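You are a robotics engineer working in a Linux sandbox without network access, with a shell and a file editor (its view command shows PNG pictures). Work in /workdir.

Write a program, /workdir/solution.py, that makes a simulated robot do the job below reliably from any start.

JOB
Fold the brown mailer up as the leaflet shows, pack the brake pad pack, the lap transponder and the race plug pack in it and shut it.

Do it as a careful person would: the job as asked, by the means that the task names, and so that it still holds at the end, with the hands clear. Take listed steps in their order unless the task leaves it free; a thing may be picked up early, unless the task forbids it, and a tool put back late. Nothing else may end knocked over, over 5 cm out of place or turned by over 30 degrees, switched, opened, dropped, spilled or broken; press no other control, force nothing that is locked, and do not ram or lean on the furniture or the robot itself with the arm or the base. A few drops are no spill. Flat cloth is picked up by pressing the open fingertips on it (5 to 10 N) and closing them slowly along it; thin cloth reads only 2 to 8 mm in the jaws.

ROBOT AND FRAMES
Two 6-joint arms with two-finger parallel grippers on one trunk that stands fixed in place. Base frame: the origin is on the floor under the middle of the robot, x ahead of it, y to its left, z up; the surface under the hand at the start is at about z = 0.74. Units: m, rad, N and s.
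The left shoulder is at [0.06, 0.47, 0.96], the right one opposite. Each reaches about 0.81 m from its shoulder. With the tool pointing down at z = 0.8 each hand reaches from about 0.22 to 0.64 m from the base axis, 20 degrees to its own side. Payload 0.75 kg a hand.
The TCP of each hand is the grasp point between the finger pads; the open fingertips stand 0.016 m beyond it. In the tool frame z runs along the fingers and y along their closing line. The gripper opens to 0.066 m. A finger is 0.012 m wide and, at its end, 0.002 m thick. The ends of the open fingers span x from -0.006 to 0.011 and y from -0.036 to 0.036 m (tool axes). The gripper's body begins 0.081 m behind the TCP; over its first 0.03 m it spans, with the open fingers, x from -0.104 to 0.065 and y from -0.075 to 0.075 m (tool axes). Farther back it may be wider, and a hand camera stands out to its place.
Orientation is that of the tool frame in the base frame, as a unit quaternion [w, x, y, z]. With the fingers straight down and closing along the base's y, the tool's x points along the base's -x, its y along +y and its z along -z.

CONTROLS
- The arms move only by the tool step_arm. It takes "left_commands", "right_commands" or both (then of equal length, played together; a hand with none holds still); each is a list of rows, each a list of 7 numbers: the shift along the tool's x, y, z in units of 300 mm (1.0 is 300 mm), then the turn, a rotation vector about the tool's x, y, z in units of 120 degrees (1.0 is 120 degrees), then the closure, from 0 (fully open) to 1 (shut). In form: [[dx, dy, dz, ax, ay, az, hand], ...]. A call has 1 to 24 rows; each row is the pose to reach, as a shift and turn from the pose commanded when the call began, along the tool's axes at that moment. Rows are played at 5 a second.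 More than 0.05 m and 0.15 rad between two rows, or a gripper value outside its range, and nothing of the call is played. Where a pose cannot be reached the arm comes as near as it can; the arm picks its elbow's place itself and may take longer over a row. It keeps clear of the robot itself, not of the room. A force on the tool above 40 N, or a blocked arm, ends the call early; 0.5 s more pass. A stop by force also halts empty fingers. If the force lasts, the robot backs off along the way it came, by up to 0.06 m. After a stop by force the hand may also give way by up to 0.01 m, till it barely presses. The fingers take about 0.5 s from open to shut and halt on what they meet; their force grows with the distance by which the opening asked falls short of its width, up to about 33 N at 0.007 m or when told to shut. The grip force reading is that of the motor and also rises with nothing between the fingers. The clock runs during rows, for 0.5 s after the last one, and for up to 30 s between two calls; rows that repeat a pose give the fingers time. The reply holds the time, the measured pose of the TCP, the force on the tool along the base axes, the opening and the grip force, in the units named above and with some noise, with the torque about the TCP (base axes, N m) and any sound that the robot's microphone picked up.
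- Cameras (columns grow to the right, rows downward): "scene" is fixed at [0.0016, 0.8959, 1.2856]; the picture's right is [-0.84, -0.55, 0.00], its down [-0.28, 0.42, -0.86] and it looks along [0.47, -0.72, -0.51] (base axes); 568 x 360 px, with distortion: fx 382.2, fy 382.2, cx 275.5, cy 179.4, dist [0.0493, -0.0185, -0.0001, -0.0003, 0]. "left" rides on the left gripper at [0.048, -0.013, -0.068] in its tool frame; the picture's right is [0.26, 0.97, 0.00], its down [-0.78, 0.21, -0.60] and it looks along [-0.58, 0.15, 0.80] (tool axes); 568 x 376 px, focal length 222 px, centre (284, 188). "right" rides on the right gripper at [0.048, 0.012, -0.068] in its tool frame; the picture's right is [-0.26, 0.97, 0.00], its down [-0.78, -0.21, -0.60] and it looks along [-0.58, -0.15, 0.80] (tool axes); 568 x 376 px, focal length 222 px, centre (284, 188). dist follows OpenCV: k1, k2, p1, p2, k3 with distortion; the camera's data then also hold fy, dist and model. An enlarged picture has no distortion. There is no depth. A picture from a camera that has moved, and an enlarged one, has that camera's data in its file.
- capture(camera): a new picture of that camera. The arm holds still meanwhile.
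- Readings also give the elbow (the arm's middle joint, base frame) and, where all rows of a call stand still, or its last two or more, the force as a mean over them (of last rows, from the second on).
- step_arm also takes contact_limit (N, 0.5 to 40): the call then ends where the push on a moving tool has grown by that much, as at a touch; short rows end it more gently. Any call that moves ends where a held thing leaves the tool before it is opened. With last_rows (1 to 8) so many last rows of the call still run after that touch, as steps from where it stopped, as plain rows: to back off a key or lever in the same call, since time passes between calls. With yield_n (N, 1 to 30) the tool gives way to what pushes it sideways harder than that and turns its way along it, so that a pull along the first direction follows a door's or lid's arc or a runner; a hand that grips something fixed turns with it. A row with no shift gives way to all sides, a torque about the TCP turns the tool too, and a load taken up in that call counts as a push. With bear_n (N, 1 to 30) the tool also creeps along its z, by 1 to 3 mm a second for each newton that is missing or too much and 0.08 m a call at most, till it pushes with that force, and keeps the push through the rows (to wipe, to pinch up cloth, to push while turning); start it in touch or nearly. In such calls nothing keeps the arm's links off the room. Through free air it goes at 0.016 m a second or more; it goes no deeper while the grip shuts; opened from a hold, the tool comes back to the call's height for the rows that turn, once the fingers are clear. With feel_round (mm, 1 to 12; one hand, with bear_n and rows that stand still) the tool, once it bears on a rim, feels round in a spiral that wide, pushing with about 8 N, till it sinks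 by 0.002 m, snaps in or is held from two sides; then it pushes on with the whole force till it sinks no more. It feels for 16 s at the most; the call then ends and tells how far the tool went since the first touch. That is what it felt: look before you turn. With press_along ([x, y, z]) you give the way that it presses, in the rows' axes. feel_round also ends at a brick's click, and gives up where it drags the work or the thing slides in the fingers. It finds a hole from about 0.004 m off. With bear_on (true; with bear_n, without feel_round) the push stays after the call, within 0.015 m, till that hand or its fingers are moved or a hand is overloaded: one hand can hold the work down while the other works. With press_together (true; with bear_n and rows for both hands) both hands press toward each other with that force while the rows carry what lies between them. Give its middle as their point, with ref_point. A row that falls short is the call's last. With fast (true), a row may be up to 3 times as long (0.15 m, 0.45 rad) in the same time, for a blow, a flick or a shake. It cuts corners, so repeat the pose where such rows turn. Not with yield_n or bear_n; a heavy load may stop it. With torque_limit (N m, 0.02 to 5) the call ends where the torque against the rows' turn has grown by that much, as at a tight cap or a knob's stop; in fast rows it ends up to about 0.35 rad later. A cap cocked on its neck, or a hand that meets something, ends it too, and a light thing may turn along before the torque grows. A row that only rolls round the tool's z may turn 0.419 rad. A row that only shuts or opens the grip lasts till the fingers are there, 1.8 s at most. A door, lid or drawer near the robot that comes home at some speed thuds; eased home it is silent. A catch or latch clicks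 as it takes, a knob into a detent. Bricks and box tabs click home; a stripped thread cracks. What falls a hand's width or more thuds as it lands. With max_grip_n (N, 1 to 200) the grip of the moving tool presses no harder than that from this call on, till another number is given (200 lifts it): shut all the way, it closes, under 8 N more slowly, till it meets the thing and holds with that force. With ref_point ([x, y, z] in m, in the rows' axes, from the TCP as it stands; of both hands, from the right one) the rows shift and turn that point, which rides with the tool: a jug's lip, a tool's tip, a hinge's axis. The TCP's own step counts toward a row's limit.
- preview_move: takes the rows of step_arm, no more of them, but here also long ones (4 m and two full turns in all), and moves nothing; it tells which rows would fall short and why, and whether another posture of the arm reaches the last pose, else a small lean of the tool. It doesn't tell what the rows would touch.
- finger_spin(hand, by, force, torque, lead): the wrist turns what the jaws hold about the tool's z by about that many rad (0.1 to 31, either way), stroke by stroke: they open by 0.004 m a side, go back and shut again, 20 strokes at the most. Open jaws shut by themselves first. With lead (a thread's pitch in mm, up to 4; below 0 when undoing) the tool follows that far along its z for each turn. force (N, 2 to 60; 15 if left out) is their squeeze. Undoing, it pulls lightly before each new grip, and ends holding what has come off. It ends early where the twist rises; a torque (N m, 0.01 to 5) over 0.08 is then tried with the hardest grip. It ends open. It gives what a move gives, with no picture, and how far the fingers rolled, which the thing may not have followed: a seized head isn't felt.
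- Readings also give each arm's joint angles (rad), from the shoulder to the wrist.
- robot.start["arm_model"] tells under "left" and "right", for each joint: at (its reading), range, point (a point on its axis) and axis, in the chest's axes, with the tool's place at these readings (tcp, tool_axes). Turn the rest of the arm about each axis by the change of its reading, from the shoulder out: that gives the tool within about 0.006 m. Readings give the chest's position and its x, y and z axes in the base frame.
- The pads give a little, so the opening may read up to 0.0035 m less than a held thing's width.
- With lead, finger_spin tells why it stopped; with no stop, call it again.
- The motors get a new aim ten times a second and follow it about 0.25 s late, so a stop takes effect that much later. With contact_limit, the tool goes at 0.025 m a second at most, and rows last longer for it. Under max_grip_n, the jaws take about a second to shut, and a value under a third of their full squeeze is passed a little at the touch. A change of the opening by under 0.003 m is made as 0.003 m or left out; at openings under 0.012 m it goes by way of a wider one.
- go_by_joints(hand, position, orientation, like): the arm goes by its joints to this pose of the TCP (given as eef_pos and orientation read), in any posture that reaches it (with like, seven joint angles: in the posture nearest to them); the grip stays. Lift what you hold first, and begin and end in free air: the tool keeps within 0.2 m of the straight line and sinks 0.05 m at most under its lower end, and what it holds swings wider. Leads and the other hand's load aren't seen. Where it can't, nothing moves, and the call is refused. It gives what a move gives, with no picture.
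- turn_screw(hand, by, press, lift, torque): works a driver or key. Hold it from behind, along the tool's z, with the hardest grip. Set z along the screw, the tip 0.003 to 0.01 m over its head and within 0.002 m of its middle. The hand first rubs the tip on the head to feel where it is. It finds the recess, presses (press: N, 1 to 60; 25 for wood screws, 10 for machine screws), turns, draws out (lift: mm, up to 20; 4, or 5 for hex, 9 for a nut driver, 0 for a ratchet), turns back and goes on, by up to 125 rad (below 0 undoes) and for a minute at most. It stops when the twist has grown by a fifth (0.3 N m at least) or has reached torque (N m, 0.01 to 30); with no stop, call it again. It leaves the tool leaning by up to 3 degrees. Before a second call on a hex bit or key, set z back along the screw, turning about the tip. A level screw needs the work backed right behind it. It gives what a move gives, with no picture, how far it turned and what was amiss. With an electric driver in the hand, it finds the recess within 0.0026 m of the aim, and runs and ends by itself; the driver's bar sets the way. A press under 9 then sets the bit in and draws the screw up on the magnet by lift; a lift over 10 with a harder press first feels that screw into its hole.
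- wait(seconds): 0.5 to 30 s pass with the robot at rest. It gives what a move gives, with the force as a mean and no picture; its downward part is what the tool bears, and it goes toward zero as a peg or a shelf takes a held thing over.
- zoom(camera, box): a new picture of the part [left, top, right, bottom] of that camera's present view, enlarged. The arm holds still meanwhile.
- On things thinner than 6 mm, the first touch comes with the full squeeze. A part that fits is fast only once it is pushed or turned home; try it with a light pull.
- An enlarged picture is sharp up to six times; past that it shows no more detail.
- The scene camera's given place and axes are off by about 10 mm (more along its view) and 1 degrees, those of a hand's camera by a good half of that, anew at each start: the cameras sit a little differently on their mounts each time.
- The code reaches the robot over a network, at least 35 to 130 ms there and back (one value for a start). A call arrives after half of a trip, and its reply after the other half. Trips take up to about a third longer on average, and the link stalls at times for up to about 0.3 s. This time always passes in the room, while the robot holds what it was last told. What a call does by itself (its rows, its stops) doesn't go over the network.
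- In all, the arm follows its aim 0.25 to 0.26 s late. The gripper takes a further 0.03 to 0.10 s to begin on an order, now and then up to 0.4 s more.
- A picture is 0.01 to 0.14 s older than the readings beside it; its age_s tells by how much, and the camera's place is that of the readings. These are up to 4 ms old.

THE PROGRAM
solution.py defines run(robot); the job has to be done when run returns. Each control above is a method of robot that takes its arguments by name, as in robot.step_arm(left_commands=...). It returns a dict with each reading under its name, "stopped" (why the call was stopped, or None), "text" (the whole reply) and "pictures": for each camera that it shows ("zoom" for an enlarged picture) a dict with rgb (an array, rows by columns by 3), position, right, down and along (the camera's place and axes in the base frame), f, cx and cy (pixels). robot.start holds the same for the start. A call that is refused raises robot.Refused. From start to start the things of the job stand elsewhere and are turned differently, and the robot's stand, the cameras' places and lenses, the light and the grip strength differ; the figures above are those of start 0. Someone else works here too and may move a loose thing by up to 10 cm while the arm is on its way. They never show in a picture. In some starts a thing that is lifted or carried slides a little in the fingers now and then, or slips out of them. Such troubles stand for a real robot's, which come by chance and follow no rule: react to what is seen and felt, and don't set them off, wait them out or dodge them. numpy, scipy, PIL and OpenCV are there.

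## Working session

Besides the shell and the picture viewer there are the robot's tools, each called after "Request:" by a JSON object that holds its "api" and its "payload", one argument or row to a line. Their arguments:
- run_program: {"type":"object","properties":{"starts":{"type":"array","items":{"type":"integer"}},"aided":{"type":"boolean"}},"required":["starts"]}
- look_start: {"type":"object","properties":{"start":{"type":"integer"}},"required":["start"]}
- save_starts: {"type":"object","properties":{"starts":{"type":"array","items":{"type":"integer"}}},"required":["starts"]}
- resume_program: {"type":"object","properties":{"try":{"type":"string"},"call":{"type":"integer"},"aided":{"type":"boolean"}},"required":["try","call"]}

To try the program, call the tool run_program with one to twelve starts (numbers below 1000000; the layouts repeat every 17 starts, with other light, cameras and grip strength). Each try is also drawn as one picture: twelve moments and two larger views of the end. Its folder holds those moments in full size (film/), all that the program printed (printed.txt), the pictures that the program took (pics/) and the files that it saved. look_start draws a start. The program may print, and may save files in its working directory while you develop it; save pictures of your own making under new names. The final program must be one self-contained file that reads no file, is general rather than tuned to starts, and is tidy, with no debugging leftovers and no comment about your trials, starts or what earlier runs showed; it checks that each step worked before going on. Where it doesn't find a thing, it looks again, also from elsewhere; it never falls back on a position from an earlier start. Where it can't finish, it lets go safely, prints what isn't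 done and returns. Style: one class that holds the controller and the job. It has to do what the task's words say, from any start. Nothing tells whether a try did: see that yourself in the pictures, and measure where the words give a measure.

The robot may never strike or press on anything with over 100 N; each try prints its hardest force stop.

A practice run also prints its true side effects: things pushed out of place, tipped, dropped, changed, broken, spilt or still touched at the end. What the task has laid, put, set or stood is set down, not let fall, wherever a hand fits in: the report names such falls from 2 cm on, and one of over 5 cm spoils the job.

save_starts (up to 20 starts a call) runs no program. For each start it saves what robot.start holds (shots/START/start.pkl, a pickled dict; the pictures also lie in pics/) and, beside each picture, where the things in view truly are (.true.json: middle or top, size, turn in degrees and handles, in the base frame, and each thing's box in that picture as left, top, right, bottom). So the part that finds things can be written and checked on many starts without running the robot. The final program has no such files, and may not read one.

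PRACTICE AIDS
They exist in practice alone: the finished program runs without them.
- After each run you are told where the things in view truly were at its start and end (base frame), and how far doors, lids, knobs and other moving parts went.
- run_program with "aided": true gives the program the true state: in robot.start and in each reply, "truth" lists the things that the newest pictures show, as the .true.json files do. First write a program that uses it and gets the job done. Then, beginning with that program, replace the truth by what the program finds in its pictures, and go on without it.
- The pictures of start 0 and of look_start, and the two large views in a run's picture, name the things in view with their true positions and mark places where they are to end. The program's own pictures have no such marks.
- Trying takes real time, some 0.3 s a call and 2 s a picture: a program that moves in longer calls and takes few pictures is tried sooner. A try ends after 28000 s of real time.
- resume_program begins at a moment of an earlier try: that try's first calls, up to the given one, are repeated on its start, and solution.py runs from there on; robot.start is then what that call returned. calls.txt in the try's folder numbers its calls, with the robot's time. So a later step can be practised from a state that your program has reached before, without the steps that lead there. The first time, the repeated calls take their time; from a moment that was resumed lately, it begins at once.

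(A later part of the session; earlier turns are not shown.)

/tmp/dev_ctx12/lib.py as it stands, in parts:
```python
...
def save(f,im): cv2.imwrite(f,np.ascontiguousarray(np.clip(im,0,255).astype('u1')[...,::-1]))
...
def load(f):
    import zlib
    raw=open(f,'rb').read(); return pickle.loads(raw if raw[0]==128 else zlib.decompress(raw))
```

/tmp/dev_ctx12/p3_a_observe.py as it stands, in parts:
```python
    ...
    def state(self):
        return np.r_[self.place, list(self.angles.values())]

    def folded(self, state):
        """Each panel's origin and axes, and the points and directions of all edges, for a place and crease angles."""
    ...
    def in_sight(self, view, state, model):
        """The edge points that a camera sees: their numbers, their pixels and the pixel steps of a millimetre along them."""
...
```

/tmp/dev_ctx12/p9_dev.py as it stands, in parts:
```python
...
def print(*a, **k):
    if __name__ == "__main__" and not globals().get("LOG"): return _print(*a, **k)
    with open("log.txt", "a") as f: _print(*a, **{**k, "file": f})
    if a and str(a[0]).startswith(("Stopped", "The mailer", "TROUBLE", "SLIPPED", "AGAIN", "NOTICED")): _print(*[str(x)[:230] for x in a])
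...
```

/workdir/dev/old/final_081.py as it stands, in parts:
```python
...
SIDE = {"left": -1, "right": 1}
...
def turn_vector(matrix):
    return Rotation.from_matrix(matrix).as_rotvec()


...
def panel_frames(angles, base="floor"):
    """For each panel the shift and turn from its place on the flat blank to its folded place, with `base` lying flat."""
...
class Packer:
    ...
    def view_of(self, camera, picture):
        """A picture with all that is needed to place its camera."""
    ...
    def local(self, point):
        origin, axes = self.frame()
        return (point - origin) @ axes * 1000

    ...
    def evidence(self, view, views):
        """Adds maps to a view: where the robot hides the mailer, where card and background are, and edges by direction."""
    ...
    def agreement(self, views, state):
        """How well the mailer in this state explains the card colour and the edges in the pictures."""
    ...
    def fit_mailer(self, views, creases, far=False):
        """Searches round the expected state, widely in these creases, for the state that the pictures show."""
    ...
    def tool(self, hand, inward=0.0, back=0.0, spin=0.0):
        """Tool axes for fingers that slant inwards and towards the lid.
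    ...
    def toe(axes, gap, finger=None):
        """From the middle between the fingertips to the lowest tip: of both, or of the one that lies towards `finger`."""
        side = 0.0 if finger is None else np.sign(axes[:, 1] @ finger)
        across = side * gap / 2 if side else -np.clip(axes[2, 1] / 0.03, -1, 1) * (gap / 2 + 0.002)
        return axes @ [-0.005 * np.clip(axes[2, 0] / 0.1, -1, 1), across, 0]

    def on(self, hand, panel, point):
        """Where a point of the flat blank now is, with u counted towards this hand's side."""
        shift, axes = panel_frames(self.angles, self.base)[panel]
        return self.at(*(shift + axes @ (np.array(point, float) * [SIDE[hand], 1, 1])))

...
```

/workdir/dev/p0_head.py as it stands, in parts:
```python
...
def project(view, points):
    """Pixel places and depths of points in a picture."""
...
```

Request:
{"api": "resume_program", "payload": {
  "try": "085_start700017",
  "call": 78
}}

```text
start 700017: the program ran to its end; ended at 93 s after 3 calls; force stops 0; side effects: post box back is still touched; picture: runs/088_start700017/film.png
truly, at the start (base frame, m): brown mailer middle [0.371, -0.079, 0.741], turned -109.0 degrees; brake pad pack middle [0.504, 0.258, 0.748], turned -168.0 degrees; brown mailer inside top [0.374, -0.08, 0.743], turned -109.0 degrees; lap transponder middle [0.604, -0.308, 0.749], turned -151.0 degrees; race plug pack middle [0.42, -0.351, 0.751], turned 123.0 degrees; brown mailer left front ear middle [0.329, 0.051, 0.741], turned to -0.0 degrees (shut 90.0, open 0.0); brown mailer left outer wall middle [0.409, 0.033, 0.741], turned to -0.0 degrees (shut 90.0, open 0.0); brown mailer left wall top middle [0.42, 0.064, 0.741], turned to 0.0 degrees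 (shut 90.0, open 0.0); brown mailer front wall middle [0.292, -0.051, 0.741], turned to 0.0 degrees (shut 90.0, open 0.0); brown mailer left inner wall middle [0.431, 0.094, 0.741], turned to 0.0 degrees (shut 90.0, open 0.0); brown mailer left back ear middle [0.484, -0.003, 0.741], turned to 0.0 degrees (shut 90.0, open 0.0); brown mailer right lid wing middle [0.495, -0.226, 0.741], turned to 0.0 degrees (shut 90.0, open 0.0); brown mailer back wall middle [0.45, -0.106, 0.741], turned to -0.0 degrees (shut 90.0, open 0.0); brown mailer right back ear middle [0.412, -0.208, 0.741], turned to 0.0 degrees (shut 90.0, open 0.0); brown mailer right inner wall middle [0.31, -0.252, 0.741], turned to 0.0 degrees (shut 90.0, open 0.0); brown mailer right wall top middle [0.321, -0.221, 0.741], turned to 0.0 degrees (shut 90.0, open 0.0)
truly, at the end (base frame, m): brown mailer middle [0.391, -0.005, 0.742], turned -91.0 degrees; brake pad pack middle [0.515, 0.296, 0.748], turned -168.0 degrees; brown mailer inside top [0.395, -0.005, 0.743], turned -91.0 degrees; lap transponder middle [0.604, -0.308, 0.749], turned -151.0 degrees; race plug pack middle [0.42, -0.351, 0.751], turned 123.0 degrees; brown mailer back wall middle [0.475, -0.006, 0.741], turned to -0.0 degrees (shut 90.0, open 0.0); brown mailer front wall middle [0.308, -0.004, 0.742], turned to 0.0 degrees (shut 90.0, open 0.0); brown mailer lid middle [0.556, -0.008, 0.741], turned to 0.0 degrees (shut 90.0, open 0.0); brown mailer left back ear middle [0.475, 0.102, 0.742], turned to 0.0 degrees (shut 90.0, open 0.0); brown mailer left front ear middle [0.31, 0.105, 0.742], turned to 0.0 degrees (shut 90.0, open 0.0); brown mailer right front ear middle [0.307, -0.113, 0.742], turned to 0.0 degrees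 (shut 90.0, open 0.0); brown mailer right back ear middle [0.471, -0.115, 0.742], turned to 0.0 degrees (shut 90.0, open 0.0); brown mailer left lid wing middle [0.558, 0.091, 0.742], turned to 0.0 degrees (shut 90.0, open 0.0); brown mailer right lid wing middle [0.555, -0.106, 0.742], turned to 0.0 degrees (shut 90.0, open 0.0); brown mailer left outer wall middle [0.393, 0.113, 0.742], turned to 0.0 degrees (shut 90.0, open 0.0); brown mailer right outer wall middle [0.389, -0.123, 0.742], turned to 0.0 degrees (shut 90.0, open 0.0)
truly, parts that move: brown mailer left front ear turns from 90 (shut) to 0 (open) degrees: -0 at the start, -0 to -0 on the way, 0 at the end; brown mailer left outer wall turns from 90 (shut) to 0 (open) degrees: -0 at the start, -0 to -0 on the way, 0 at the end; brown mailer left wall top turns from 90 (shut) to 0 (open) degrees: 0 at the start, -0.1 to 0 on the way, -0.1 at the end; brown mailer front wall turns from 90 (shut) to 0 (open) degrees: 0 at the start, 0 to 0 on the way, 0 at the end; brown mailer left inner wall turns from 90 (shut) to 0 (open) degrees: 0 at the start, 0 to 0.1 on the way, 0.1 at the end; brown mailer left back ear turns from 90 (shut) to 0 (open) degrees: 0 at the start, 0 to 0 on the way, 0 at the end; brown mailer right lid wing turns from 90 (shut) to 0 (open) degrees: 0 at the start, 0 to 0 on the way, 0 at the end; brown mailer back wall turns from 90 (shut) to 0 (open) degrees: -0 at the start, -0 to -0 on the way, -0 at the end
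{'right_eef_pos': [0.3191, -0.0008, 0.764], 'right_orientation': [-0.049, 0.71, -0.7, 0.065], 'right_force': [-6.1, -11.7, 2.6], 'right_ft_torque': [0.24, -0.01, 0.02], 'right_gripper_width': 0.0659, 'right_finger_force': 0.1, 'right_joint angles': [1.124, 0.857, 0.0, 1.239, -0.183, 1.004, -0.368], 'right_elbow': [0.175, -0.2301, 1.1109]}
```

```bash
cd /workdir && python3 - <<'EOF'
import glob
from PIL import Image
f=sorted(glob.glob('/workdir/runs/088_start700017/pics/*.png'))[-3:]
im=Image.new('RGB',(568*3,376))
for k,x in enumerate(f): im.paste(Image.open(x).resize((568,376)),(k%3*568,k//3*376))
im.save('/tmp/a.png')
EOF
cat dev/p2_see.py; sed -n 55,100p dev/p0_head.py; sed -n 170,215p dev/p6_fold.py
```

```text
    # ---------------------------------------------------------------- the cameras

    def view_of(self, camera, picture):
        """A picture with all that is needed to place its camera."""
        view = {k: picture[k] for k in ("f", "fy", "cx", "cy", "dist") if k in picture}
        axes = Rotation.from_matrix(np.c_[picture["right"], picture["down"], picture["along"]]).as_matrix()
        image = cv2.GaussianBlur(picture["rgb"].astype(np.float32), (0, 0), 0.6)
        if camera not in self.balance:
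            table = self.colours(image)[1]
            tint = np.median(image[table], 0) if table.sum() > 2000 else TABLE_TINT
            self.balance[camera] = np.float32(TABLE_TINT / tint * tint[1])
        view.update(camera=camera, given=(np.array(picture["position"]), axes), image=image * self.balance[camera])
        if camera in HANDS:
            tool = axes @ Rotation.from_matrix(MOUNT[camera][1]).as_matrix().T
            read = view["given"][0] - tool @ MOUNT[camera][0], tool
            q = solve_joints(camera, *read, self.joints(camera))
            if q is None:
                q = self.joints(camera)
            view.update(q=q, torque=weight_torque(camera, q), read=read, gap=self.reading[camera + "_gripper_width"])
        return self.posed(view)

    def posed(self, view, error=None):
        """Sets the camera's corrected place and axes in a view."""
        camera, (at, axes) = view["camera"], view["given"]
        if camera == "scene":
            e = self.scene_error if error is None else error
            view.update(at=at + e[:3], axes=turn(e[3:]) @ axes)
            return view
        e = self.error[camera] if error is None else error
        tcp, tool = self.true_tool(camera, view["q"], e, view["torque"])
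        read_tcp, read_tool = view["read"]
        view.update(at=tcp + tool @ (read_tool.T @ (at - read_tcp) + e[9:12]),
                    axes=tool @ turn(e[12:15]) @ read_tool.T @ axes, tool=(tcp, tool))
        return view

    def look(self, camera, box=None):
        if box is None:
            reply = self.robot.capture(camera=camera)
        else:
            reply = self.robot.zoom(camera=camera, box=[int(b) for b in box])
        self.seen = reply; self.replies = self.__dict__.get("replies", [])[-2:] + [reply]
        return self.view_of(camera, reply["pictures"][camera if box is None else "zoom"])

    @staticmethod
    def colours(image):
        """Masks of card colour and of table colour."""
        r, g, b = np.moveaxis(np.nan_to_num(image) + 1.0, -1, 0)
        card = (r > 1.17 * b) & (r > 0.99 * g) & (r < 1.5 * g) & (r < 2.6 * b) & (r > 55)
        table = (g > 1.12 * r) & (b > 1.03 * r) & (b < 1.35 * g) & (g > 35)
        return card, table

    # ---------------------------------------------------------------- the mailer's frame

    def frame(self, place=None):
        x, y, yaw = self.place if place is None else place
        return np.array([x, y, TABLE]), rz(yaw)

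    def at(self, u, v, w):
        """A place on the mailer in the base frame."""
        origin, axes = self.frame()
        return origin + axes @ np.array([u, v, w], float) / 1000

    def local(self, point):
        origin, axes = self.frame()
        return (point - origin) @ axes * 1000

    # ---------------------------------------------------------------- finding the flat blank

    def find_blank(self, views):
        """Matches the blank's shape against the card and table colours seen on the table top."""
        cell = 0.005
        xs, ys = np.arange(-0.2, 1.1, cell), np.arange(-0.8, 0.8, cell)
        grid = np.stack([*np.meshgrid(xs, ys, indexing="ij"), np.full((len(xs), len(ys)), TABLE)], -1)
        evidence = np.zeros(grid.shape[:2], np.float32)
        for view in views:
            pixels, depth = project(view, grid)
            card, table = self.colours(sample(view["image"], pixels))
            evidence += (card * 1.0 - table) * (depth > 0.05)
        evidence = np.clip(evidence, -1, 1)
        best = (-np.inf, None)
        for yaw in np.radians(np.arange(0, 360, 3)):
            shape = np.zeros((125, 125), np.uint8)
            for _, _, _, outline in PANELS.values():
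                corners = np.array(outline) @ rz(yaw)[:2, :2].T / (1000 * cell) + 62
                cv2.fillPoly(shape, [np.round(corners[:, ::-1] * 16).astype(np.int32)], 1, shift=4)
            template = 2.0 * shape - cv2.dilate(shape, np.ones((11, 11), np.uint8))
            score = cv2.matchTemplate(evidence, template.astype(np.float32), cv2.TM_CCORR) / np.abs(template).sum()
            i, j = np.unravel_index(score.argmax(), score.shape)
            if score[i, j] > best[0]:
                best = (score[i, j], np.array([xs[i + 62], ys[j + 62], wrap(yaw)]))
        return best

    def finger_mask(self, view, margin=0.003, hands=None):
        """Where fingers lie in a picture: the camera's own, or those of the hands that took these other pictures."""
        mask = np.zeros(view["image"].shape[:2], np.uint8)
        for hand in hands or [view][:view["camera"] in HANDS]:
            tcp, tool = hand["tool"]
            for side in (-1, 1):
                finger = np.array([(x + np.sign(x) * margin, side * (hand["gap"] / 2 + y + d * margin), z)
                                   for z, xs, ys in ((0.016 + margin, (-0.003, 0.008), (0, 0.002)),
                                                     (-0.035, (-0.02, 0.022), (0.005, 0.026)),
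                                                     (-0.06, (-0.025, 0.028), (0.007, 0.028)))
                                   for x in xs for y, d in zip(ys, (-1, 1))])
                paint(mask, view, tcp + finger @ tool.T)
        return mask > 0

    def scan(self, view, points, normals, reach):
        """Image profiles across model edges: the offsets along them, their pixels and colours, and their directions."""
        pixels, depth = project(view, points)
        along = project(view, points + 1e-4 * normals[1])[0] - pixels
        across = unit(np.c_[along[:, 1], -along[:, 0]] + 1e-12)
        scale = ((project(view, points + 1e-4 * normals[0])[0] - pixels) * across).sum(1) / 1e-4
        across *= np.sign(scale)[:, None]
        width = np.clip(reach * view["f"] / np.maximum(depth, 0.02), 1.5, 45)
        span = np.ceil(np.percentile(width[depth > 0.02], 90) if (depth > 0.02).any() else 2)
        offsets = np.arange(-span - 3, span + 3.1, 0.5)
        profile = sample(view["image"], pixels[:, None] + offsets[None, :, None] * across[:, None])
        return offsets, pixels, profile, across, width, (depth > 0.02) & (np.abs(scale) * depth / view["f"] > 0.2)

    @staticmethod
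    def peaks(strength, offsets, width):
        """The offset of the strongest edge in each profile, to a part of a pixel, and its strength."""
        strength = np.nan_to_num(strength)
        rows = np.arange(len(strength))
        best = np.clip((strength * (np.abs(offsets) <= width[:, None])).argmax(1), 1, len(offsets) - 2)
        a, b, c = strength[rows, best - 1], strength[rows, best], strength[rows, best + 1]
        shift = np.clip(0.5 * (a - c) / np.minimum(a - 2 * b + c, -1e-6), -1, 1)
        return offsets[best] + 0.5 * shift, np.where((b >= a) & (b >= c), b, 0)

    def match_blank(self, view, edges, reach):
        """Finds the flat blank's edges near where the model puts them."""
        origin, axes = self.frame()
        out = edges[1] @ axes.T
        offsets, pixels, profile, across, width, usable = self.scan(
            view, origin + edges[0] @ axes.T, (out, np.cross([0, 0, 1], out)), reach)
        red = profile[..., 0]
        card = self.colours(profile[:, 1:-11])[0] & ~self.colours(profile[:, 9:-3])[0] | \
            self.colours(profile[:, 1:-11])[0] & (red[:, 9:-3] < 0.7 * red[:, 1:-11])
        shift, strength = self.peaks(card * (red[:, 5:-7] - red[:, 7:-5]) / (red[:, 1:-11] + 10), offsets[6:-6], width)
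        found = pixels + across * shift[:, None]
        usable &= (strength > 0.06) & ~(sample(self.finger_mask(view).astype(np.float32), found) != 0)
        return np.flatnonzero(usable), found[usable], across[usable]

    def finger_edges(self, gap):
        """Points on the fingertips' outlines in the tool frame, with the directions along them and out of them."""
        points, along, out = [], [], []
        for side in (-1, 1):
            near, far = np.array([0.008, gap / 2 - 0.0001, 0.016]), np.array([-0.002, gap / 2 - 0.0001, 0.016])
            for a, d, away in ((near + [0.0004, 0.0028, -0.002], [0.0051, 0.0116, -0.026], [1, 0.3, 0.3]),
                               (far + [-0.0007, 0.0002, -0.002], [-0.0099, 0.0028, -0.028], [0, -1, 0]),
                               (near - [0.0015, 0, 0], [-0.007, 0, 0], [0, -1, 0.3])):
                for s in np.linspace(0, 1, 10):
                    points.append((a + s * np.array(d)) * [1, side, 1])
                    along.append(unit(d) * [1, side, 1])
                    out.append(unit(away) * [1, side, 1])
        return np.array(points), np.array(along), np.array(out)

    def match_fingers(self, view, reach):
        tcp, tool = view["tool"]
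        points, along, out = self.finger_edges(view["gap"])
        offsets, pixels, profile, across, width, usable = self.scan(
            view, tcp + points @ tool.T, (out @ tool.T, along @ tool.T), reach)
        light = profile[..., 1]
        dark = light[:, :-12] < 0.62 * light[:, 12:]
        shift, strength = self.peaks(dark * (light[:, 7:-5] - light[:, 5:-7]), offsets[6:-6], width)
        usable &= strength > 6
        return points[usable], (pixels + across * shift[:, None])[usable], across[usable]

    def find_mount(self, view):
        """A first estimate of the hand camera's shift on its mount, from where its open fingers appear."""
        hand = view["camera"]
        light = np.log(view["image"][..., 1] + 12)
        tcp, tool = view["tool"]
        points, along, out = self.finger_edges(view["gap"])
        world = tcp + points @ tool.T
        pixels = project(view, world)[0]
        tangent = project(view, world + 1e-4 * along @ tool.T)[0] - pixels
        across = unit(np.c_[tangent[:, 1], -tangent[:, 0]])
        across *= np.sign(((project(view, world + 1e-4 * out @ tool.T)[0] - pixels) * across).sum(1))[:, None]
        best = np.zeros(3)
        for step, count, width in ((0.0015, 17, 3.0), (0.0005, 4, 1.5)):
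            steps = np.arange(-count, count + 1) * step
            shifts = best + np.stack(np.meshgrid(steps, steps, steps), -1).reshape(-1, 3)
            pixels = project(view, world[None] - (shifts @ tool.T)[:, None])[0]
            width *= view["f"] / 222
            contrast = np.nan_to_num(sample(light, pixels + width * across) - sample(light, pixels - width * across))
            best = shifts[np.clip(contrast, -0.5, 0.7).sum(1).argmax()]
        self.error[hand][9:12] += best

    def aim_overview(self, view):
        """A first estimate of how the scene camera is turned, from where the blank's shape lies in its picture."""
        card, table = self.colours(view["image"])
        shape, reach, middle = np.zeros(card.shape, np.uint8), 60, self.at(0, 60, 0)
        for *_, outline in PANELS.values():
            paint(shape, self.posed(view), np.array([self.at(u, v, CARD) for u, v in outline]))
        template = 2.0 * shape - cv2.dilate(shape, np.ones((15, 15), np.uint8))
        score = cv2.matchTemplate(np.pad(np.float32(card * 1.0 - table), reach), np.float32(template), cv2.TM_CCORR)
        seen = unproject(view, project(view, middle)[0] + cv2.minMaxLoc(score)[3] - reach, TABLE)
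        self.scene_error = self.scene_error + np.r_[0, 0, 0, np.cross(unit(seen - view["at"]), unit(middle - view["at"]))]

    def calibrate(self, views, finger_views=(), reaches=NEAR_SEARCH, keep=False):
        """Fits the blank's place and the errors of the arms and cameras to the edges in the pictures."""
        edges = blank_edges()
        mean, information = self.belief
        part = {"left": slice(3, 21), "right": slice(21, 39), "scene": slice(39, 45)}
        x = np.r_[self.place, self.error["left"], self.error["right"], self.scene_error]
        for reach in reaches:
            matches = [(v, False, self.match_blank(self.posed(v), edges, reach)) for v in views]
            matches += [(v, True, self.match_fingers(self.posed(v), min(reach / 4, 0.002))) for v in finger_views]

            def miss(values, view, fingers, match):
                self.posed(view, values[part[view["camera"]]])
                origin, axes = view["tool"] if fingers else self.frame(values[:3])
                points = origin + (match[0] if fingers else edges[0][match[0]]) @ axes.T
                return ((project(view, points)[0] - match[1]) * match[2]).sum(1)

            for _ in range(4):
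                normal, gradient = information.copy(), information @ (x - mean)
                for view, fingers, match in matches:
                    if len(match[0]) < 8:
                        continue
                    free = np.r_[0:3, part[view["camera"]]]
                    r = miss(x, view, fingers, match)
                    slope = np.array([miss(x + 1e-5 * np.eye(45)[k], view, fingers, match) - r for k in free]).T / 1e-5
                    noise = max(0.5, reach * 250)
                    weight = 1 / (1 + (r / noise) ** 2) / (noise ** 2 * max(len(r) / 25, 1))
                    normal[np.ix_(free, free)] += slope.T @ (slope * weight[:, None])
                    gradient[free] += slope.T @ (r * weight)
                x = x - np.linalg.solve(normal, gradient)
            self.place, self.scene_error = x[:3].copy(), x[39:].copy()
            self.error = {h: x[part[h]].copy() for h in HANDS}
        if keep:
            # The errors change with posture, so a later fit relies on this one only in part.
            learnt = normal - normal[:, :3] @ np.linalg.solve(normal[:3, :3], normal[:3])
            self.belief = x, 0.75 * information + 0.25 * learnt
        self.goal = {h: self.tip(h) for h in HANDS}
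        return [(len(m[0]), float(np.median(np.abs(miss(x, v, f, m)))) if len(m[0]) else np.inf) for v, f, m in matches]

EAR_PUSH = {"front": (-1, (16, 14, 12), ((48, -10, -22), (32, 4, -53), (28, -13, -78))),
            "back": (1, (23, 15, 12), ((52, -14, 235), (45, 1, 265), (44, 20, 288)))}

# The things to pack: length, width and height.
BRAKE, TRANSPONDER, PLUG = "brake pad pack", "lap transponder", "race plug pack"
THINGS = {BRAKE: (0.075, 0.05, 0.017), TRANSPONDER: (0.058, 0.042, 0.018), PLUG: (0.085, 0.024, 0.022)}
# Where along the floor each thing goes, and how far the fingers slant towards the side wall to get it there.
LAYOUT = {BRAKE: (-41, -15), TRANSPONDER: (45, 15), PLUG: (4, 0)}

# The arm: shoulder places, links, joint ranges and how the soft joints behave.
SHOULDER = {"left": np.array([0.06, 0.47, 0.9599]), "right": np.array([0.06, -0.47, 0.9599])}
JOINT_SIGN = {"left": np.array([-1.0, 1, 1, -1, 1, -1]), "right": np.ones(6)}
UPPER_ARM, FOREARM, HAND = np.array([0.0595, 0, 0.3]), 0.3, 0.1997
JOINT_LOW = np.array([-3.02, -1.78, 0.1, -3.0, -1.78, -3.8])
JOINT_HIGH = np.array([3.02, 1.19, 3.07, 3.0, 2.16, 3.8])
ROLL_STOP = 3.02
ELBOW_UP = np.array([0, 0.3, 1.5, 0, 1.2, 0])
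STIFFNESS = np.array([77.0, 300, 340, 65, 150, 20])
DEAD_BAND = np.array([0.0022, 0.0117, 0.0068, 0.0015, 0.004, 0.0015])
SAG = np.array([0, 0.0026, 0.0026, 0.01, 0.008, 0])
TIP = np.array([0.003, 0, 0.016])
FULL_OPEN = 0.066
BODY = np.array([(x, y, z) for xs, half, zs in (((-24, 26), 75, (-81, -108)), ((-104,), 23, (-81, -125)),
                                                ((65,), 26, (-65, -90)), ((-20, 22), 65, (-60,)))
                 for x in xs for y in (-half, half) for z in zs]) / 1000 - TIP

# The hand cameras on their mounts, in the tool frame.
MOUNT = {
    "left": (np.array([0.04717, -0.01239, -0.06812]),
             np.array([[0.2564, -0.7755, -0.577], [0.9666, 0.2055, 0.1532], [0, -0.597, 0.8022]])),
    "right": (np.array([0.04877, 0.01252, -0.06889]),
              np.array([[-0.2564, -0.7755, -0.577], [0.9666, -0.2055, -0.1532], [0, -0.597, 0.8022]])),
}

# The right half of the blank: for each panel its parent, hinge point, hinge axis and outline.
CARD = 2.8
PANELS = {
    "floor": (None, (0, 0), (1, 0), [(-88.3, -54.1), (88.3, -54.1), (88.3, 54.1), (-88.3, 54.1)]),
    "front": ("floor", (0, -54.1), (-1, 0),
              [(-85, -112.8), (-10.6, -112.8), (-9.2, -107.4), (-5.3, -103.5), (0, -102.1), (5.3, -103.5),
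               (9.2, -107.4), (10.6, -112.8), (85, -112.8), (85, -54.1), (-85, -54.1)]),
    "back": ("floor", (0, 54.1), (1, 0), [(-85, 54.1), (85, 54.1), (85, 113), (-85, 113)]),
    "lid": ("back", (0, 113), (1, 0), [(-77.3, 113), (77.3, 113), (77.3, 217.3), (-77.3, 217.3)]),
    "tuck": ("lid", (0, 217.3), (1, 0),
             [(72.4, 217.3), (72.4, 250.5), (70.9, 258.2), (66.5, 264.7), (60, 269.1), (52.4, 270.6), (-52.4, 270.6),
              (-60, 269.1), (-66.5, 264.7), (-70.9, 258.2), (-72.4, 250.5), (-72.4, 217.3)]),
            self.until(lambda: self.angles["%s %s ear" % (hand, wall)] > 82, self.fold_ear, hand, wall, angle)
        for wall in ("front", "back"):
            self.until(lambda: self.angles[wall] > 82.5, self.right_wall, hand, wall)
        self.lift_off(other, 60)
        self.park(other)

    def start_side(self, hand):
        """Lifts the edge of a side flap, wedges a finger under it and breaks its first crease."""
        creases, out = [hand + name for name in (" outer", " top", " inner")], self.towards(hand, 1, 0, 0)
        inner = creases[2]
        for angle, force in ((47, 13), (50, 15), (52, 16), (55, 16)):
            self.raise_edge(hand, inner, (210.5, -8), (-1, 0), self.tool(hand, 15, 0, 90), inner, angle, 12, force)
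            self.angles[inner] = 8
            self.move(hand, self.goal[hand][0] + 0.02 * UP)
            self.observe(inner)
            print("   end height %.1f" % self.local(self.on(hand, inner, (210.5, 0, 0)))[2])
            if self.local(self.on(hand, inner, (210.5, 0, 0)))[2] > 3:
                break
        slant = (45, 0, 90)
        axes = self.tool(hand, *slant)
        toe = self.toe(axes, FULL_OPEN, out)
        self.follow(hand, dict(tip=self.spot(hand, 222, -6, 25) - toe, axes=axes),
                    dict(tip=self.spot(hand, 220, -6, 6) - toe, speed=0.06),
                    dict(tip=self.spot(hand, 219, -6, 2) - toe, speed=0.025),
                    dict(tip=self.spot(hand, 203, -6, 2) - toe, speed=0.03, push=-2 * out))
        self.say("under", cams=(hand,))
        stops = [((1, 1, 7), (201, -6), slant, FULL_OPEN, 1), ((10, 6, 15), (197, -6), slant, FULL_OPEN, 1.4),
                 ((48, 6, 18), (194, -6), slant, FULL_OPEN, 1.4)]
        self.braced(hand, self.sweep(hand, inner, creases, stops, out))
        self.wait(2)
        self.say("48", cams=(hand,))
        self.braced(hand, self.sweep(hand, inner, creases, [stops[-1], ((12, 0, 5), (196, -6), slant, FULL_OPEN, 0)], out, 8))
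        self.angles.update(zip(creases, (20, 2, 8)))
        self.move(hand, self.goal[hand][0] + 0.04 * out)
        self.observe(creases[0], inner)

    def roll_side(self, hand):
        """Rolls a side wall over the ears, pinches it together and pushes its tabs into their slots."""
        other, out = OTHER[hand], self.towards(hand, 1, 0, 0)
        creases = [hand + name for name in (" outer", " top", " inner")]
        inner, now, above = creases[2], np.array([self.angles[name] for name in creases]), (-6, 12, -90)
        over = ((90, 62, 23), (187, -6), (38, 11, -31), 0, 3.5)
        stops = [(now - [8, 0, 0], (197, -6), (43, 0, 0), 0, 0), ((45, 6, 18), (192, -6), (48, 0, 0), 0, 1.4),
                 ((90, 8, 20), (190, -6), (38, 8, -22), 0, 1.6), over]
        rows = self.sweep(hand, inner, creases, stops)
        self.come(hand, rows[0], (35, 0, 12))
```

View /tmp/a.png

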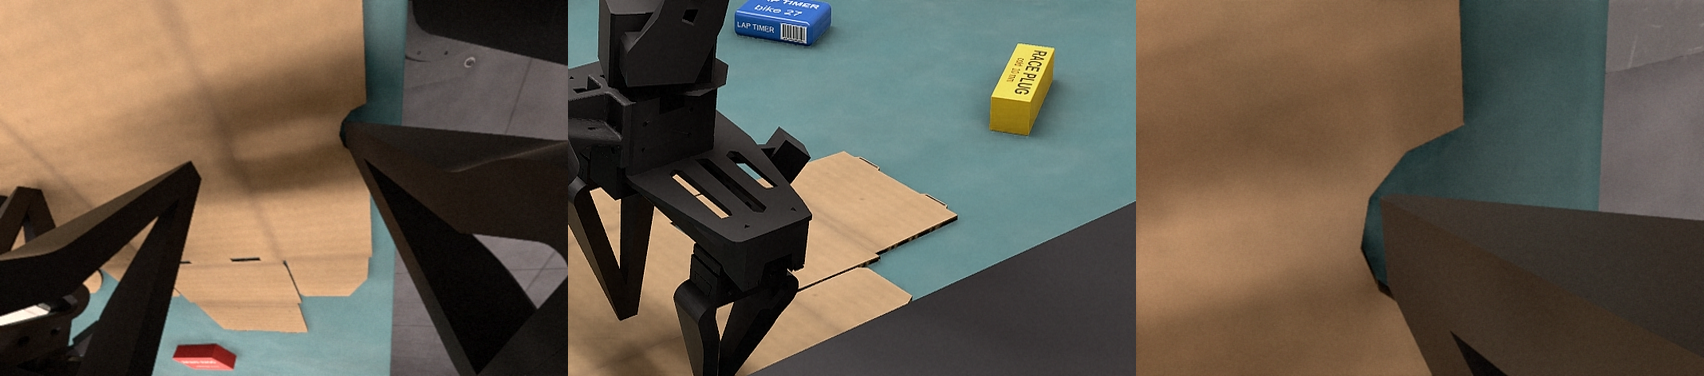

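```bash
cd /workdir && cat > /tmp/h.py <<'EOF'
import sys,pickle,zlib,numpy as np
sys.path.insert(0,'/workdir/dev/old')
import final_081 as F
np.set_printoptions(precision=4,suppress=True,linewidth=200)
d=pickle.loads(zlib.decompress(open('/workdir/data/086_700017/s76.pkl','rb').read()))
s=F.Packer.__new__(F.Packer); s.__dict__.update(d)
print('servo',s.servo, 'place',s.place, 'gauge', s.gauge)
s.place=np.array([0.391,-0.005,np.radians(-91)])+s.gauge
for pos,q in (([0.3191, -0.0008, 0.764],[1.124, 0.857, 0.0, 1.239, -0.183, 1.004, -0.368]),([0.3558, -0.0187, 0.7674],[1.056, 0.859, 0.0, 1.223, -0.208, 1.012, -0.375])):
    s.reading['right_eef_pos']=pos; s.reading['right_joint angles']=q
    tip,ax=s.tip('right')
    for x in (-.005,.005):
        sg=np.sign(ax[:,1]@[-1,0,0])
        print(s.local(tip+ax@[x,sg*0.033,0]).round(1), s.local(tip+ax@[x,sg*0.036,0]).round(1))
    print(np.degrees(F.turn_vector(ax@s.tool('right',0,7,0).T)))
s.reading['left_eef_pos']=[0.4855, -0.0038, 0.7668]; s.reading['left_joint angles']=[0.681, 1.016, 0.0, 1.075, 0.833, 0.747, -1.421]
tip,ax=s.tip('left'); print(s.local(tip+s.toe(ax,0.03)))
EOF
python3 /tmp/h.py
```

```text
servo {'left': array([0.0015, 0.0107, 0.0088, 0.0015, 0.0052, 0.0015, 0.    , 0.0025, 0.0035, 0.01  , 0.0071, 0.    ]), 'right': array([0.0025, 0.0107, 0.0069, 0.0015, 0.0035, 0.0015, 0.    , 0.0027, 0.0029, 0.01  , 0.0079, 0.    ])} place [ 0.3852 -0.0012 -1.5833] gauge [-0.001   0.0047  0.0044]
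[  -4.7 -104.7    3.4] [  -4.6 -107.7    3. ]
[   5.3 -104.6    3.4] [   5.4 -107.6    3. ]
[ 0.2716 -0.1743  0.694 ]
[ 11.1 -67.    5.9] [ 11.  -70.    5.5]
[ 21.1 -67.4   5.9] [ 21.  -70.4   5.5]
[-0.1875 -1.4132 -2.1561]
[ 0.5933 90.4603  2.0134]
```

Request:
{"api": "resume_program", "payload": {
  "try": "085_start700017",
  "call": 77
}}

```text
start 700017: the program ran to its end; ended at 92 s after 3 calls; force stops 0; side effects: post box back is still touched; picture: runs/089_start700017/film.png
truly, at the start (base frame, m): brown mailer middle [0.371, -0.079, 0.741], turned -109.0 degrees; brake pad pack middle [0.504, 0.258, 0.748], turned -168.0 degrees; brown mailer inside top [0.374, -0.08, 0.743], turned -109.0 degrees; lap transponder middle [0.604, -0.308, 0.749], turned -151.0 degrees; race plug pack middle [0.42, -0.351, 0.751], turned 123.0 degrees; brown mailer left front ear middle [0.329, 0.051, 0.741], turned to -0.0 degrees (shut 90.0, open 0.0); brown mailer left outer wall middle [0.409, 0.033, 0.741], turned to -0.0 degrees (shut 90.0, open 0.0); brown mailer left wall top middle [0.42, 0.064, 0.741], turned to 0.0 degrees (shut 90.0, open 0.0); brown mailer front wall middle [0.292, -0.051, 0.741], turned to 0.0 degrees (shut 90.0, open 0.0); brown mailer left inner wall middle [0.431, 0.094, 0.741], turned to 0.0 degrees (shut 90.0, open 0.0); brown mailer left back ear middle [0.484, -0.003, 0.741], turned to 0.0 degrees (shut 90.0, open 0.0); brown mailer right lid wing middle [0.495, -0.226, 0.741], turned to 0.0 degrees (shut 90.0, open 0.0); brown mailer back wall middle [0.45, -0.106, 0.741], turned to -0.0 degrees (shut 90.0, open 0.0); brown mailer right back ear middle [0.412, -0.208, 0.741], turned to 0.0 degrees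 (shut 90.0, open 0.0); brown mailer right inner wall middle [0.31, -0.252, 0.741], turned to 0.0 degrees (shut 90.0, open 0.0); brown mailer right wall top middle [0.321, -0.221, 0.741], turned to 0.0 degrees (shut 90.0, open 0.0)
truly, at the end (base frame, m): brown mailer middle [0.391, -0.005, 0.742], turned -91.0 degrees; brake pad pack middle [0.515, 0.296, 0.748], turned -168.0 degrees; brown mailer inside top [0.395, -0.005, 0.743], turned -91.0 degrees; lap transponder middle [0.604, -0.308, 0.749], turned -151.0 degrees; race plug pack middle [0.42, -0.351, 0.751], turned 123.0 degrees; brown mailer back wall middle [0.475, -0.006, 0.741], turned to -0.0 degrees (shut 90.0, open 0.0); brown mailer front wall middle [0.308, -0.004, 0.742], turned to 0.0 degrees (shut 90.0, open 0.0); brown mailer lid middle [0.556, -0.008, 0.741], turned to 0.0 degrees (shut 90.0, open 0.0); brown mailer left back ear middle [0.475, 0.102, 0.742], turned to 0.0 degrees (shut 90.0, open 0.0); brown mailer left front ear middle [0.31, 0.105, 0.742], turned to 0.0 degrees (shut 90.0, open 0.0); brown mailer right front ear middle [0.307, -0.113, 0.742], turned to 0.0 degrees (shut 90.0, open 0.0); brown mailer right back ear middle [0.471, -0.115, 0.742], turned to 0.0 degrees (shut 90.0, open 0.0); brown mailer left lid wing middle [0.558, 0.091, 0.742], turned to 0.0 degrees (shut 90.0, open 0.0); brown mailer right lid wing middle [0.555, -0.106, 0.742], turned to 0.0 degrees (shut 90.0, open 0.0); brown mailer left outer wall middle [0.393, 0.113, 0.742], turned to 0.0 degrees (shut 90.0, open 0.0); brown mailer right outer wall middle [0.389, -0.123, 0.742], turned to 0.0 degrees (shut 90.0, open 0.0)
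truly, parts that move: brown mailer left front ear turns from 90 (shut) to 0 (open) degrees: -0 at the start, -0 to -0 on the way, 0 at the end; brown mailer left outer wall turns from 90 (shut) to 0 (open) degrees: -0 at the start, -0 to -0 on the way, 0 at the end; brown mailer left wall top turns from 90 (shut) to 0 (open) degrees: 0 at the start, -0.1 to 0 on the way, -0.1 at the end; brown mailer front wall turns from 90 (shut) to 0 (open) degrees: 0 at the start, 0 to 0 on the way, 0 at the end; brown mailer left inner wall turns from 90 (shut) to 0 (open) degrees: 0 at the start, 0 to 0.1 on the way, 0.1 at the end; brown mailer left back ear turns from 90 (shut) to 0 (open) degrees: 0 at the start, 0 to 0 on the way, 0 at the end; brown mailer right lid wing turns from 90 (shut) to 0 (open) degrees: 0 at the start, 0 to 0 on the way, 0 at the end; brown mailer back wall turns from 90 (shut) to 0 (open) degrees: -0 at the start, -0 to -0 on the way, -0 at the end
{'right_eef_pos': [0.3117, -0.0014, 0.7684], 'right_orientation': [-0.046, 0.709, -0.7, 0.065], 'right_force': [-5.0, -10.2, 2.0], 'right_ft_torque': [0.15, -0.09, 0.07], 'right_gripper_width': 0.0659, 'right_finger_force': 0.1, 'right_joint angles': [1.136, 0.84, 0.0, 1.257, -0.183, 1.011, -0.354], 'right_elbow': [0.171, -0.2311, 1.1159]}
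```

```bash
cd /workdir && cat > /tmp/h2.py <<'EOF'
import sys,pickle,zlib,json,glob,numpy as np
from PIL import Image
sys.path.insert(0,'/workdir/dev/old')
import final_081 as F
np.set_printoptions(precision=4,suppress=True,linewidth=200)
d=pickle.loads(zlib.decompress(open('/workdir/data/086_700017/s76.pkl','rb').read()))
s=F.Packer.__new__(F.Packer); s.__dict__.update(d)
s.place=np.array([0.391,-0.005,np.radians(-91)])+s.gauge
s.angles=dict.fromkeys(s.angles,0.0)
P='/workdir/runs/085_start700017/pics/'
def pic(n):
    j=json.load(open(P+n+'.json')); j['rgb']=np.array(Image.open(P+n+'.png').convert('RGB')); return j
print({k:v for k,v in pic('087_zoom').items() if k!='rgb'})
for a in (85,99,115,132,147):
    views=[s.view_of(c,pic('%03d_%s'%(a+k,n))) for k,(c,n) in enumerate((('left','left'),('right','right'),('scene','zoom')))]
    for v in views: s.evidence(v,views)
    st,q=max((s.fit_mailer(views,['back'],far) for far in (False,True)),key=lambda f:s.agreement(views,f[0]))
    s.place,s.angles=st[:3],dict(zip(F.PANELS,st[3:]))
    print(a,round(q,2),s.place,{k:round(v,1) for k,v in s.angles.items() if k in('back','front')},'edge height',s.local(s.on('right','front',(0,-103.7,0)))[2].round(1))
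EOF
python3 /tmp/h2.py
```

```text
{'position': [-0.2592, 0.403, 1.1917], 'right': [-0.6023, -0.7983, 0.0], 'down': [-0.2894, 0.2183, -0.932], 'along': [0.744, -0.5614, -0.3625], 'f': 900.3, 'cx': 363.9, 'cy': 118.1, 'age_s': 0.073}
85 0.93 [ 0.3899  0.     -1.5756] {'front': np.float64(6.1), 'back': np.float64(0.5)} edge height 6.6
99 0.96 [ 0.3903  0.     -1.5743] {'front': np.float64(7.7), 'back': np.float64(0.2)} edge height 7.2
115 0.95 [ 0.3899 -0.     -1.5755] {'front': np.float64(8.0), 'back': np.float64(0.2)} edge height 7.6
132 0.96 [ 0.3898 -0.0002 -1.5754] {'front': np.float64(8.1), 'back': np.float64(0.2)} edge height 7.7
147 0.95 [ 0.3897 -0.0003 -1.575 ] {'front': np.float64(8.1), 'back': np.float64(0.3)} edge height 7.7
```

```bash
cd /workdir && cat > /tmp/h3.py <<'EOF'
import sys,pickle,zlib,json,glob,os,numpy as np
sys.path.insert(0,'/workdir/dev/old')
import final_081 as F
np.set_printoptions(precision=1,suppress=True,linewidth=200)
def height(angles,base,panel,p):
    sh,ax=F.panel_frames(angles,base)[panel]; return (sh+ax@p)[2]
names={'front wall':'front','back wall':'back','left outer wall':'left outer','right outer wall':'right outer','left wall top':'left top','right wall top':'right top','left inner wall':'left inner','right inner wall':'right inner'}
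A,B,C,D=[],[],[],[]
for d in sorted(glob.glob('/workdir/data/0[5-8]*')):
    for f in sorted(glob.glob(d+'/o*.pkl')):
        n=int(os.path.basename(f)[1:4])
        if n>380 or not os.path.exists(d+'/s%d.pkl'%n): continue
        o=pickle.load(open(f,'rb'))
        if not o['label'].startswith('obs') or not o['truth']: continue
        try: s=pickle.loads(zlib.decompress(open(d+'/s%d.pkl'%n,'rb').read()))
        except Exception as e: continue
        T=dict(s['angles']); 
        for k,v in names.items():
            if k in o['truth']: T[v]=o['truth'][k]['now']
        if o['base']=='back' and 'front wall' in o['truth'] and 'back wall' in o['truth']:
            p=[0,-103.7,0]; a,b=height(s['angles'],'back','front',p),height(T,'back','front',p)
            (A if b<3 else B).append((a-b,b,s['angles']['front']-T['front'],T['front']))
        for h in ('left','right'):
            if all(h+x in o['truth'] for x in (' outer wall',' wall top',' inner wall')) and T['back']>70 and T[h+' outer']<8 and s['angles']['left back ear']>70:
                p=[F.SIDE[h]*210.5,0,0]; a,b=height(s['angles'],'floor',h+' inner',p),height(T,'floor',h+' inner',p)
                (C if b<3 else D).append((a-b,b))
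for nm,X in (('front flat',A),('front up',B),('side flat',C),('side up',D)):
    X=np.array(X)
    if len(X): print(nm,len(X)); print(np.percentile(X,[0,5,25,50,75,95,100],axis=0).T)
EOF
python3 /tmp/h3.py; sed -n 215,262p dev/p6_fold.py
```

```text
front flat 80
[[-0.9 -0.4 -0.   0.2  0.4  0.7 45.8]
 [ 0.   0.   0.   0.   0.   0.   0.1]
 [-0.7 -0.2  0.1  0.2  0.4  0.7  1.4]
 [ 0.   0.   0.   0.   0.   0.   0.1]]
front up 74
[[-2.2 -1.8 -1.3 -0.8 -0.4  0.   1.1]
 [ 6.7 38.5 40.8 42.3 44.  45.4 46.8]
 [-0.5 -0.4  0.1  0.3  0.4  0.7  1.1]
 [ 0.4  0.9  1.   1.1  1.3  1.3  1.4]]
side flat 387
[[-1.5 -0.4 -0.1  0.1  0.4  1.4  4.2]
 [-0.1 -0.1 -0.   0.1  0.7  1.5  1.7]]
side up 139
[[-11.3  -1.1  -0.5  -0.    0.3   0.8   1.9]
 [  6.6   9.6  11.3  12.5  16.   22.5  23.6]]
        self.come(hand, rows[0], (35, 0, 12))
        self.braced(hand, rows)
        self.say("over", cams=(hand,))
        self.lift_off(other, 10)
        self.follow(other, dict(tip=self.spot(other, 50, -12, 72), axes=self.tool(other, 32, 12, -70)),
                    dict(tip=self.spot(other, 120, -30, 100)))
        self.park(other)
        self.observe()
        stops = [((90, 65, 23), (192, -6), above, 0, 3.5), ((90, 65, 23), (192, -6), above, FULL_OPEN, 3.5),
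                 ((90, 88, 25), (192, -6), above, 0.062, 3.5), ((90, 90, 45), (192, -6), above, 0.042, 3.5),
                 ((90, 90, 62), (198, -6), (-3, 12, -90), 0.032, 2)]
        rows = self.sweep(hand, inner, creases, [over, stops[0]]) + self.sweep(hand, inner, creases, stops[:2], -out)
        self.play(**{hand: rows})
        self.play(**{hand: [(*row[:3], row[3] * UP) for row in self.sweep(hand, inner, creases, stops[1:], -out)]})
        self.move(hand, self.spot(hand, 75, -6, 28), self.tool(hand, 0, 12, -90), speed=0.02)
        self.say("eased", cams=(other,))

    def lock_side(self, hand):
        """Pinches a rolled side wall together and rocks the hand, so that the inner finger drives the tabs into their slots."""
        for attempt in range(5):
            upright, rocked = self.tool(hand, 2 + min(attempt, 2) * 2, 12, -90), self.tool(hand, -13 - attempt, 12, -90)
            self.follow(hand, *(dict(tip=self.spot(hand, 89.5 - max(gap, 8) / 2, -6, 28), axes=upright, gap=gap / 1000)
                                for gap in (26, 20, 14, 0, 0, 0, 0)[2 * (attempt > 0):]), squeeze=200)
            self.where("pinch", hand)
            if self.reading[hand + "_gripper_width"] > 0.0105:
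                self.follow(hand, *(dict(axes=self.tool(hand, tilt, 12, -90), push=-8 * UP) for tilt in (5, 8, 11, 11)))
                self.where("freed", hand)
            swing = turn_vector(upright.T @ rocked)
            self.follow(hand, *(dict(axes=upright @ turn(swing * s), push=-(7 + 2 * attempt) * UP)
                                for s in (0, 0.2, 0.4, 0.6, 0.8, 1, 1, 1)))
            self.where("rocked", hand)
            if self.sounds.count("click") >= 2:
                break
            self.follow(hand, dict(axes=self.tool(hand, -8, 12, -90), gap=0.013), dict(), dict())
        print("   sounds", attempt, self.sounds)
        upright_wall = {hand + " outer": 89.6, hand + " top": 80, hand + " inner": 99.5}
        self.angles.update(upright_wall)
        self.follow(hand, dict(axes=self.tool(hand, -6, 12, -90)), dict(gap=0.03), dict(), dict())
        self.move(hand, self.goal[hand][0] - 0.08 * self.goal[hand][1][:, 2])
        self.park(hand)
        self.observe(hand + " outer")
        if self.angles[hand + " outer"] > 75 and self.sounds.count("click") >= 2:
            ears = [hand + " front ear", hand + " back ear"]
            self.angles.update(upright_wall, **dict.fromkeys(ears, 90))
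            self.locked.update(upright_wall, ears)

    def fold_side(self, hand):
        other = OTHER[hand]
```

```bash
cd /workdir && grep -n "def paint" -A12 dev/p0_head.py; grep -n "def project" -A18 dev/p0_head.py; grep -n "def unproject" -A14 dev/p0_head.py; grep -n "finger_mask" dev/p*.py; cat >> /tmp/h2.py <<'EOF'
import cv2
out=[]
for v in views:
    im=np.clip(v['image'],0,255).astype('u1').copy(); im[v['hidden']]//=2
    st=s.state(); m=s.folded(st); _,px,_=s.in_sight(v,st,m)
    for p in px: cv2.circle(im,tuple(np.int32(p).tolist()),1,(255,0,255),-1)
    if v['camera']=='scene':
        for p in F.project(v,np.array([[0.185,y,0.845] for y in np.linspace(-.4,.4,80)]))[0]: cv2.circle(im,tuple(np.int32(p).tolist()),1,(0,255,0),-1)
    out.append(cv2.resize(im,(568,376)))
Image.fromarray(np.hstack(out)).save('/tmp/a.png')
EOF
sed -i 's/for a in (85,99,115,132,147)/for a in (85,99)/' /tmp/h2.py; python3 /tmp/h2.py >/dev/null
```

```text
275:def paint(mask, view, points):
276-    """Marks the hull of those points that lie before the camera."""
277-    pixels, depth = project(view, points)
278-    if (depth > 0.002).any():
279-        cv2.fillConvexPoly(mask, cv2.convexHull(np.int32(np.clip(pixels[depth > 0.002], -20000, 20000))), 1)
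280-
281-
282-def sample(image, pixels):
283-    """Interpolated values of an image; NaN outside it."""
284-    where = [pixels[..., 1] - 0.5, pixels[..., 0] - 0.5]
285-    if image.ndim == 2:
286-        return map_coordinates(image, where, order=1, cval=np.nan)
287-    return np.stack([map_coordinates(image[..., k], where, order=1, cval=np.nan) for k in range(image.shape[2])], -1)
262:def project(view, points):
263-    """Pixel places and depths of points in a picture."""
264-    d = (points - view["at"]) @ view["axes"]
265-    depth = d[..., 2]
266-    x, y = d[..., 0] / np.maximum(depth, 1e-3), d[..., 1] / np.maximum(depth, 1e-3)
267-    if "dist" in view:
268-        k1, k2, p1, p2, k3 = view["dist"][:5]
269-        r2 = np.minimum(x * x + y * y, 1.5)
270-        gain = 1 + r2 * (k1 + r2 * (k2 + r2 * k3))
271-        x, y = x * gain + 2 * p1 * x * y + p2 * (r2 + 2 * x * x), y * gain + p1 * (r2 + 2 * y * y) + 2 * p2 * x * y
272-    return np.stack([view["cx"] + view["f"] * x, view["cy"] + view.get("fy", view["f"]) * y], -1), depth
273-
274-
275-def paint(mask, view, points):
276-    """Marks the hull of those points that lie before the camera."""
277-    pixels, depth = project(view, points)
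278-    if (depth > 0.002).any():
279-        cv2.fillConvexPoly(mask, cv2.convexHull(np.int32(np.clip(pixels[depth > 0.002], -20000, 20000))), 1)
280-
290:def unproject(view, pixel, height):
291-    """The point at this height that a pixel shows, without regard to distortion."""
292-    ray = view["axes"] @ [(pixel[0] - view["cx"]) / view["f"], (pixel[1] - view["cy"]) / view["f"], 1]
293-    return view["at"] + ray * (height - view["at"][2]) / min(ray[2], -1e-3)
294-
295-
296-def covered(row_sums, pixels):
297-    """The sum of an image within the hull of some pixels, from its running row sums, and that hull's area."""
298-    hull = cv2.convexHull(pixels.astype(np.float32))[:, 0].astype(float)
299-    sides = np.roll(hull, -1, 0) - hull
300-    rim = hull[:, None] + sides[:, None] * (np.arange(30)[:, None] + 0.5) / 30
301-    sums = map_coordinates(row_sums, [rim[..., 1] + 0.5, rim[..., 0]], order=1, mode="nearest")
302-    return sums.mean(1) @ sides[:, 1], rim[..., 0].mean(1) @ sides[:, 1]
303-
304-
dev/p2_see.py:93:    def finger_mask(self, view, margin=0.003, hands=None):
dev/p2_see.py:141:        usable &= (strength > 0.06) & ~(sample(self.finger_mask(view).astype(np.float32), found) != 0)
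dev/p3_a_observe.py:6:        hidden = np.uint8(self.finger_mask(view, 0.002, hands))
dev/p3_start.py:65:                close += (seen - 0.5) * weight * (sample(np.float32(self.finger_mask(view)), pixels) == 0)
dev/p5_things.py:18:        own = self.thing_colour(name, view["image"]) & ~self.finger_mask(view, 0.0)
```

View /tmp/a.png

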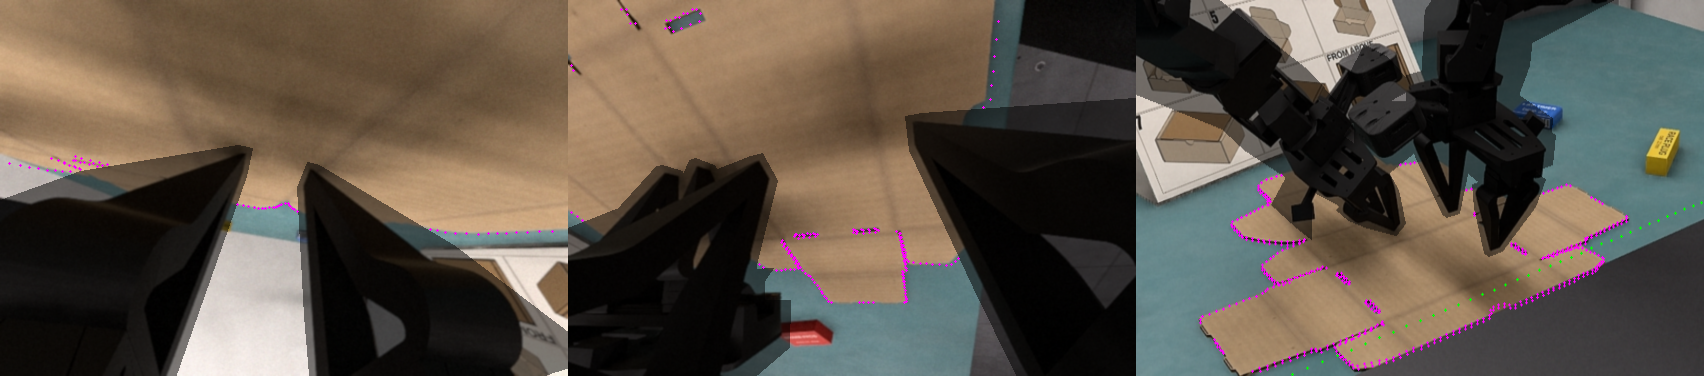

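```bash
cd /workdir && python3 - <<'EOF'
exec(open('/workdir/dev/ed.py').read())
import inspect
print(open('/workdir/dev/ed.py').read())
EOF
ls dev; nproc
```

```text
def sub(p,a,b):
    p='/workdir/dev/'+p; s=open(p).read(); assert s.count(a)==1,(p,s.count(a),a); open(p,'w').write(s.replace(a,b))
def method(p,name,new):
    """replace method `name` (up to the next def/section) by `new`"""
    import re
    p='/workdir/dev/'+p; s=open(p).read(); i=s.index('    def %s('%name); m=re.search(r'\n\n    (def |@|# -----)',s[i:])
    j=i+m.start()+1 if m else len(s); open(p,'w').write(s[:i]+new.lstrip('\n')+s[j:])

ba0.py
base0.py
base1.py
build.py
cal0.py
col0.py
dry.py
e1.py
e10.py
e11.py
e12.py
e13.py
e14.py
e15.py
e16.py
e2.py
e3.py
e4.py
e5.py
e6.py
e7.py
e8.py
e9.py
ed.py
f1.py
f2.py
f3.py
final.py
fing0.py
g1.py
g2.py
g3.py
g4.py
g5.py
g6.py
g7.py
g8.py
g9.py
geo.py
h1.py
h2.py
h3.py
h4.py
id0.py
id1.py
keep.sh
kin.py
leaf0.py
lib.py
lint.py
obs.py
old
opt.py
ov.py
p0_head.py
p1_arm.py
p2_see.py
p3_a_observe.py
p3_start.py
p4_moves.py
p5_things.py
p6_fold.py
p7_job.py
p9_dev.py
pics.py
range.py
t_begin.py
t_cal.py
t_items.py
t_map.py
t_map2.py
t_mount.py
t_notice.py
t_obs.py
t_regrasp.py
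t_slide.py
t_slide2.py
t_things.py
t_yellow.py
t_yellow2.py
t_yellow3.py
v_things.py
vis0.py
2
```

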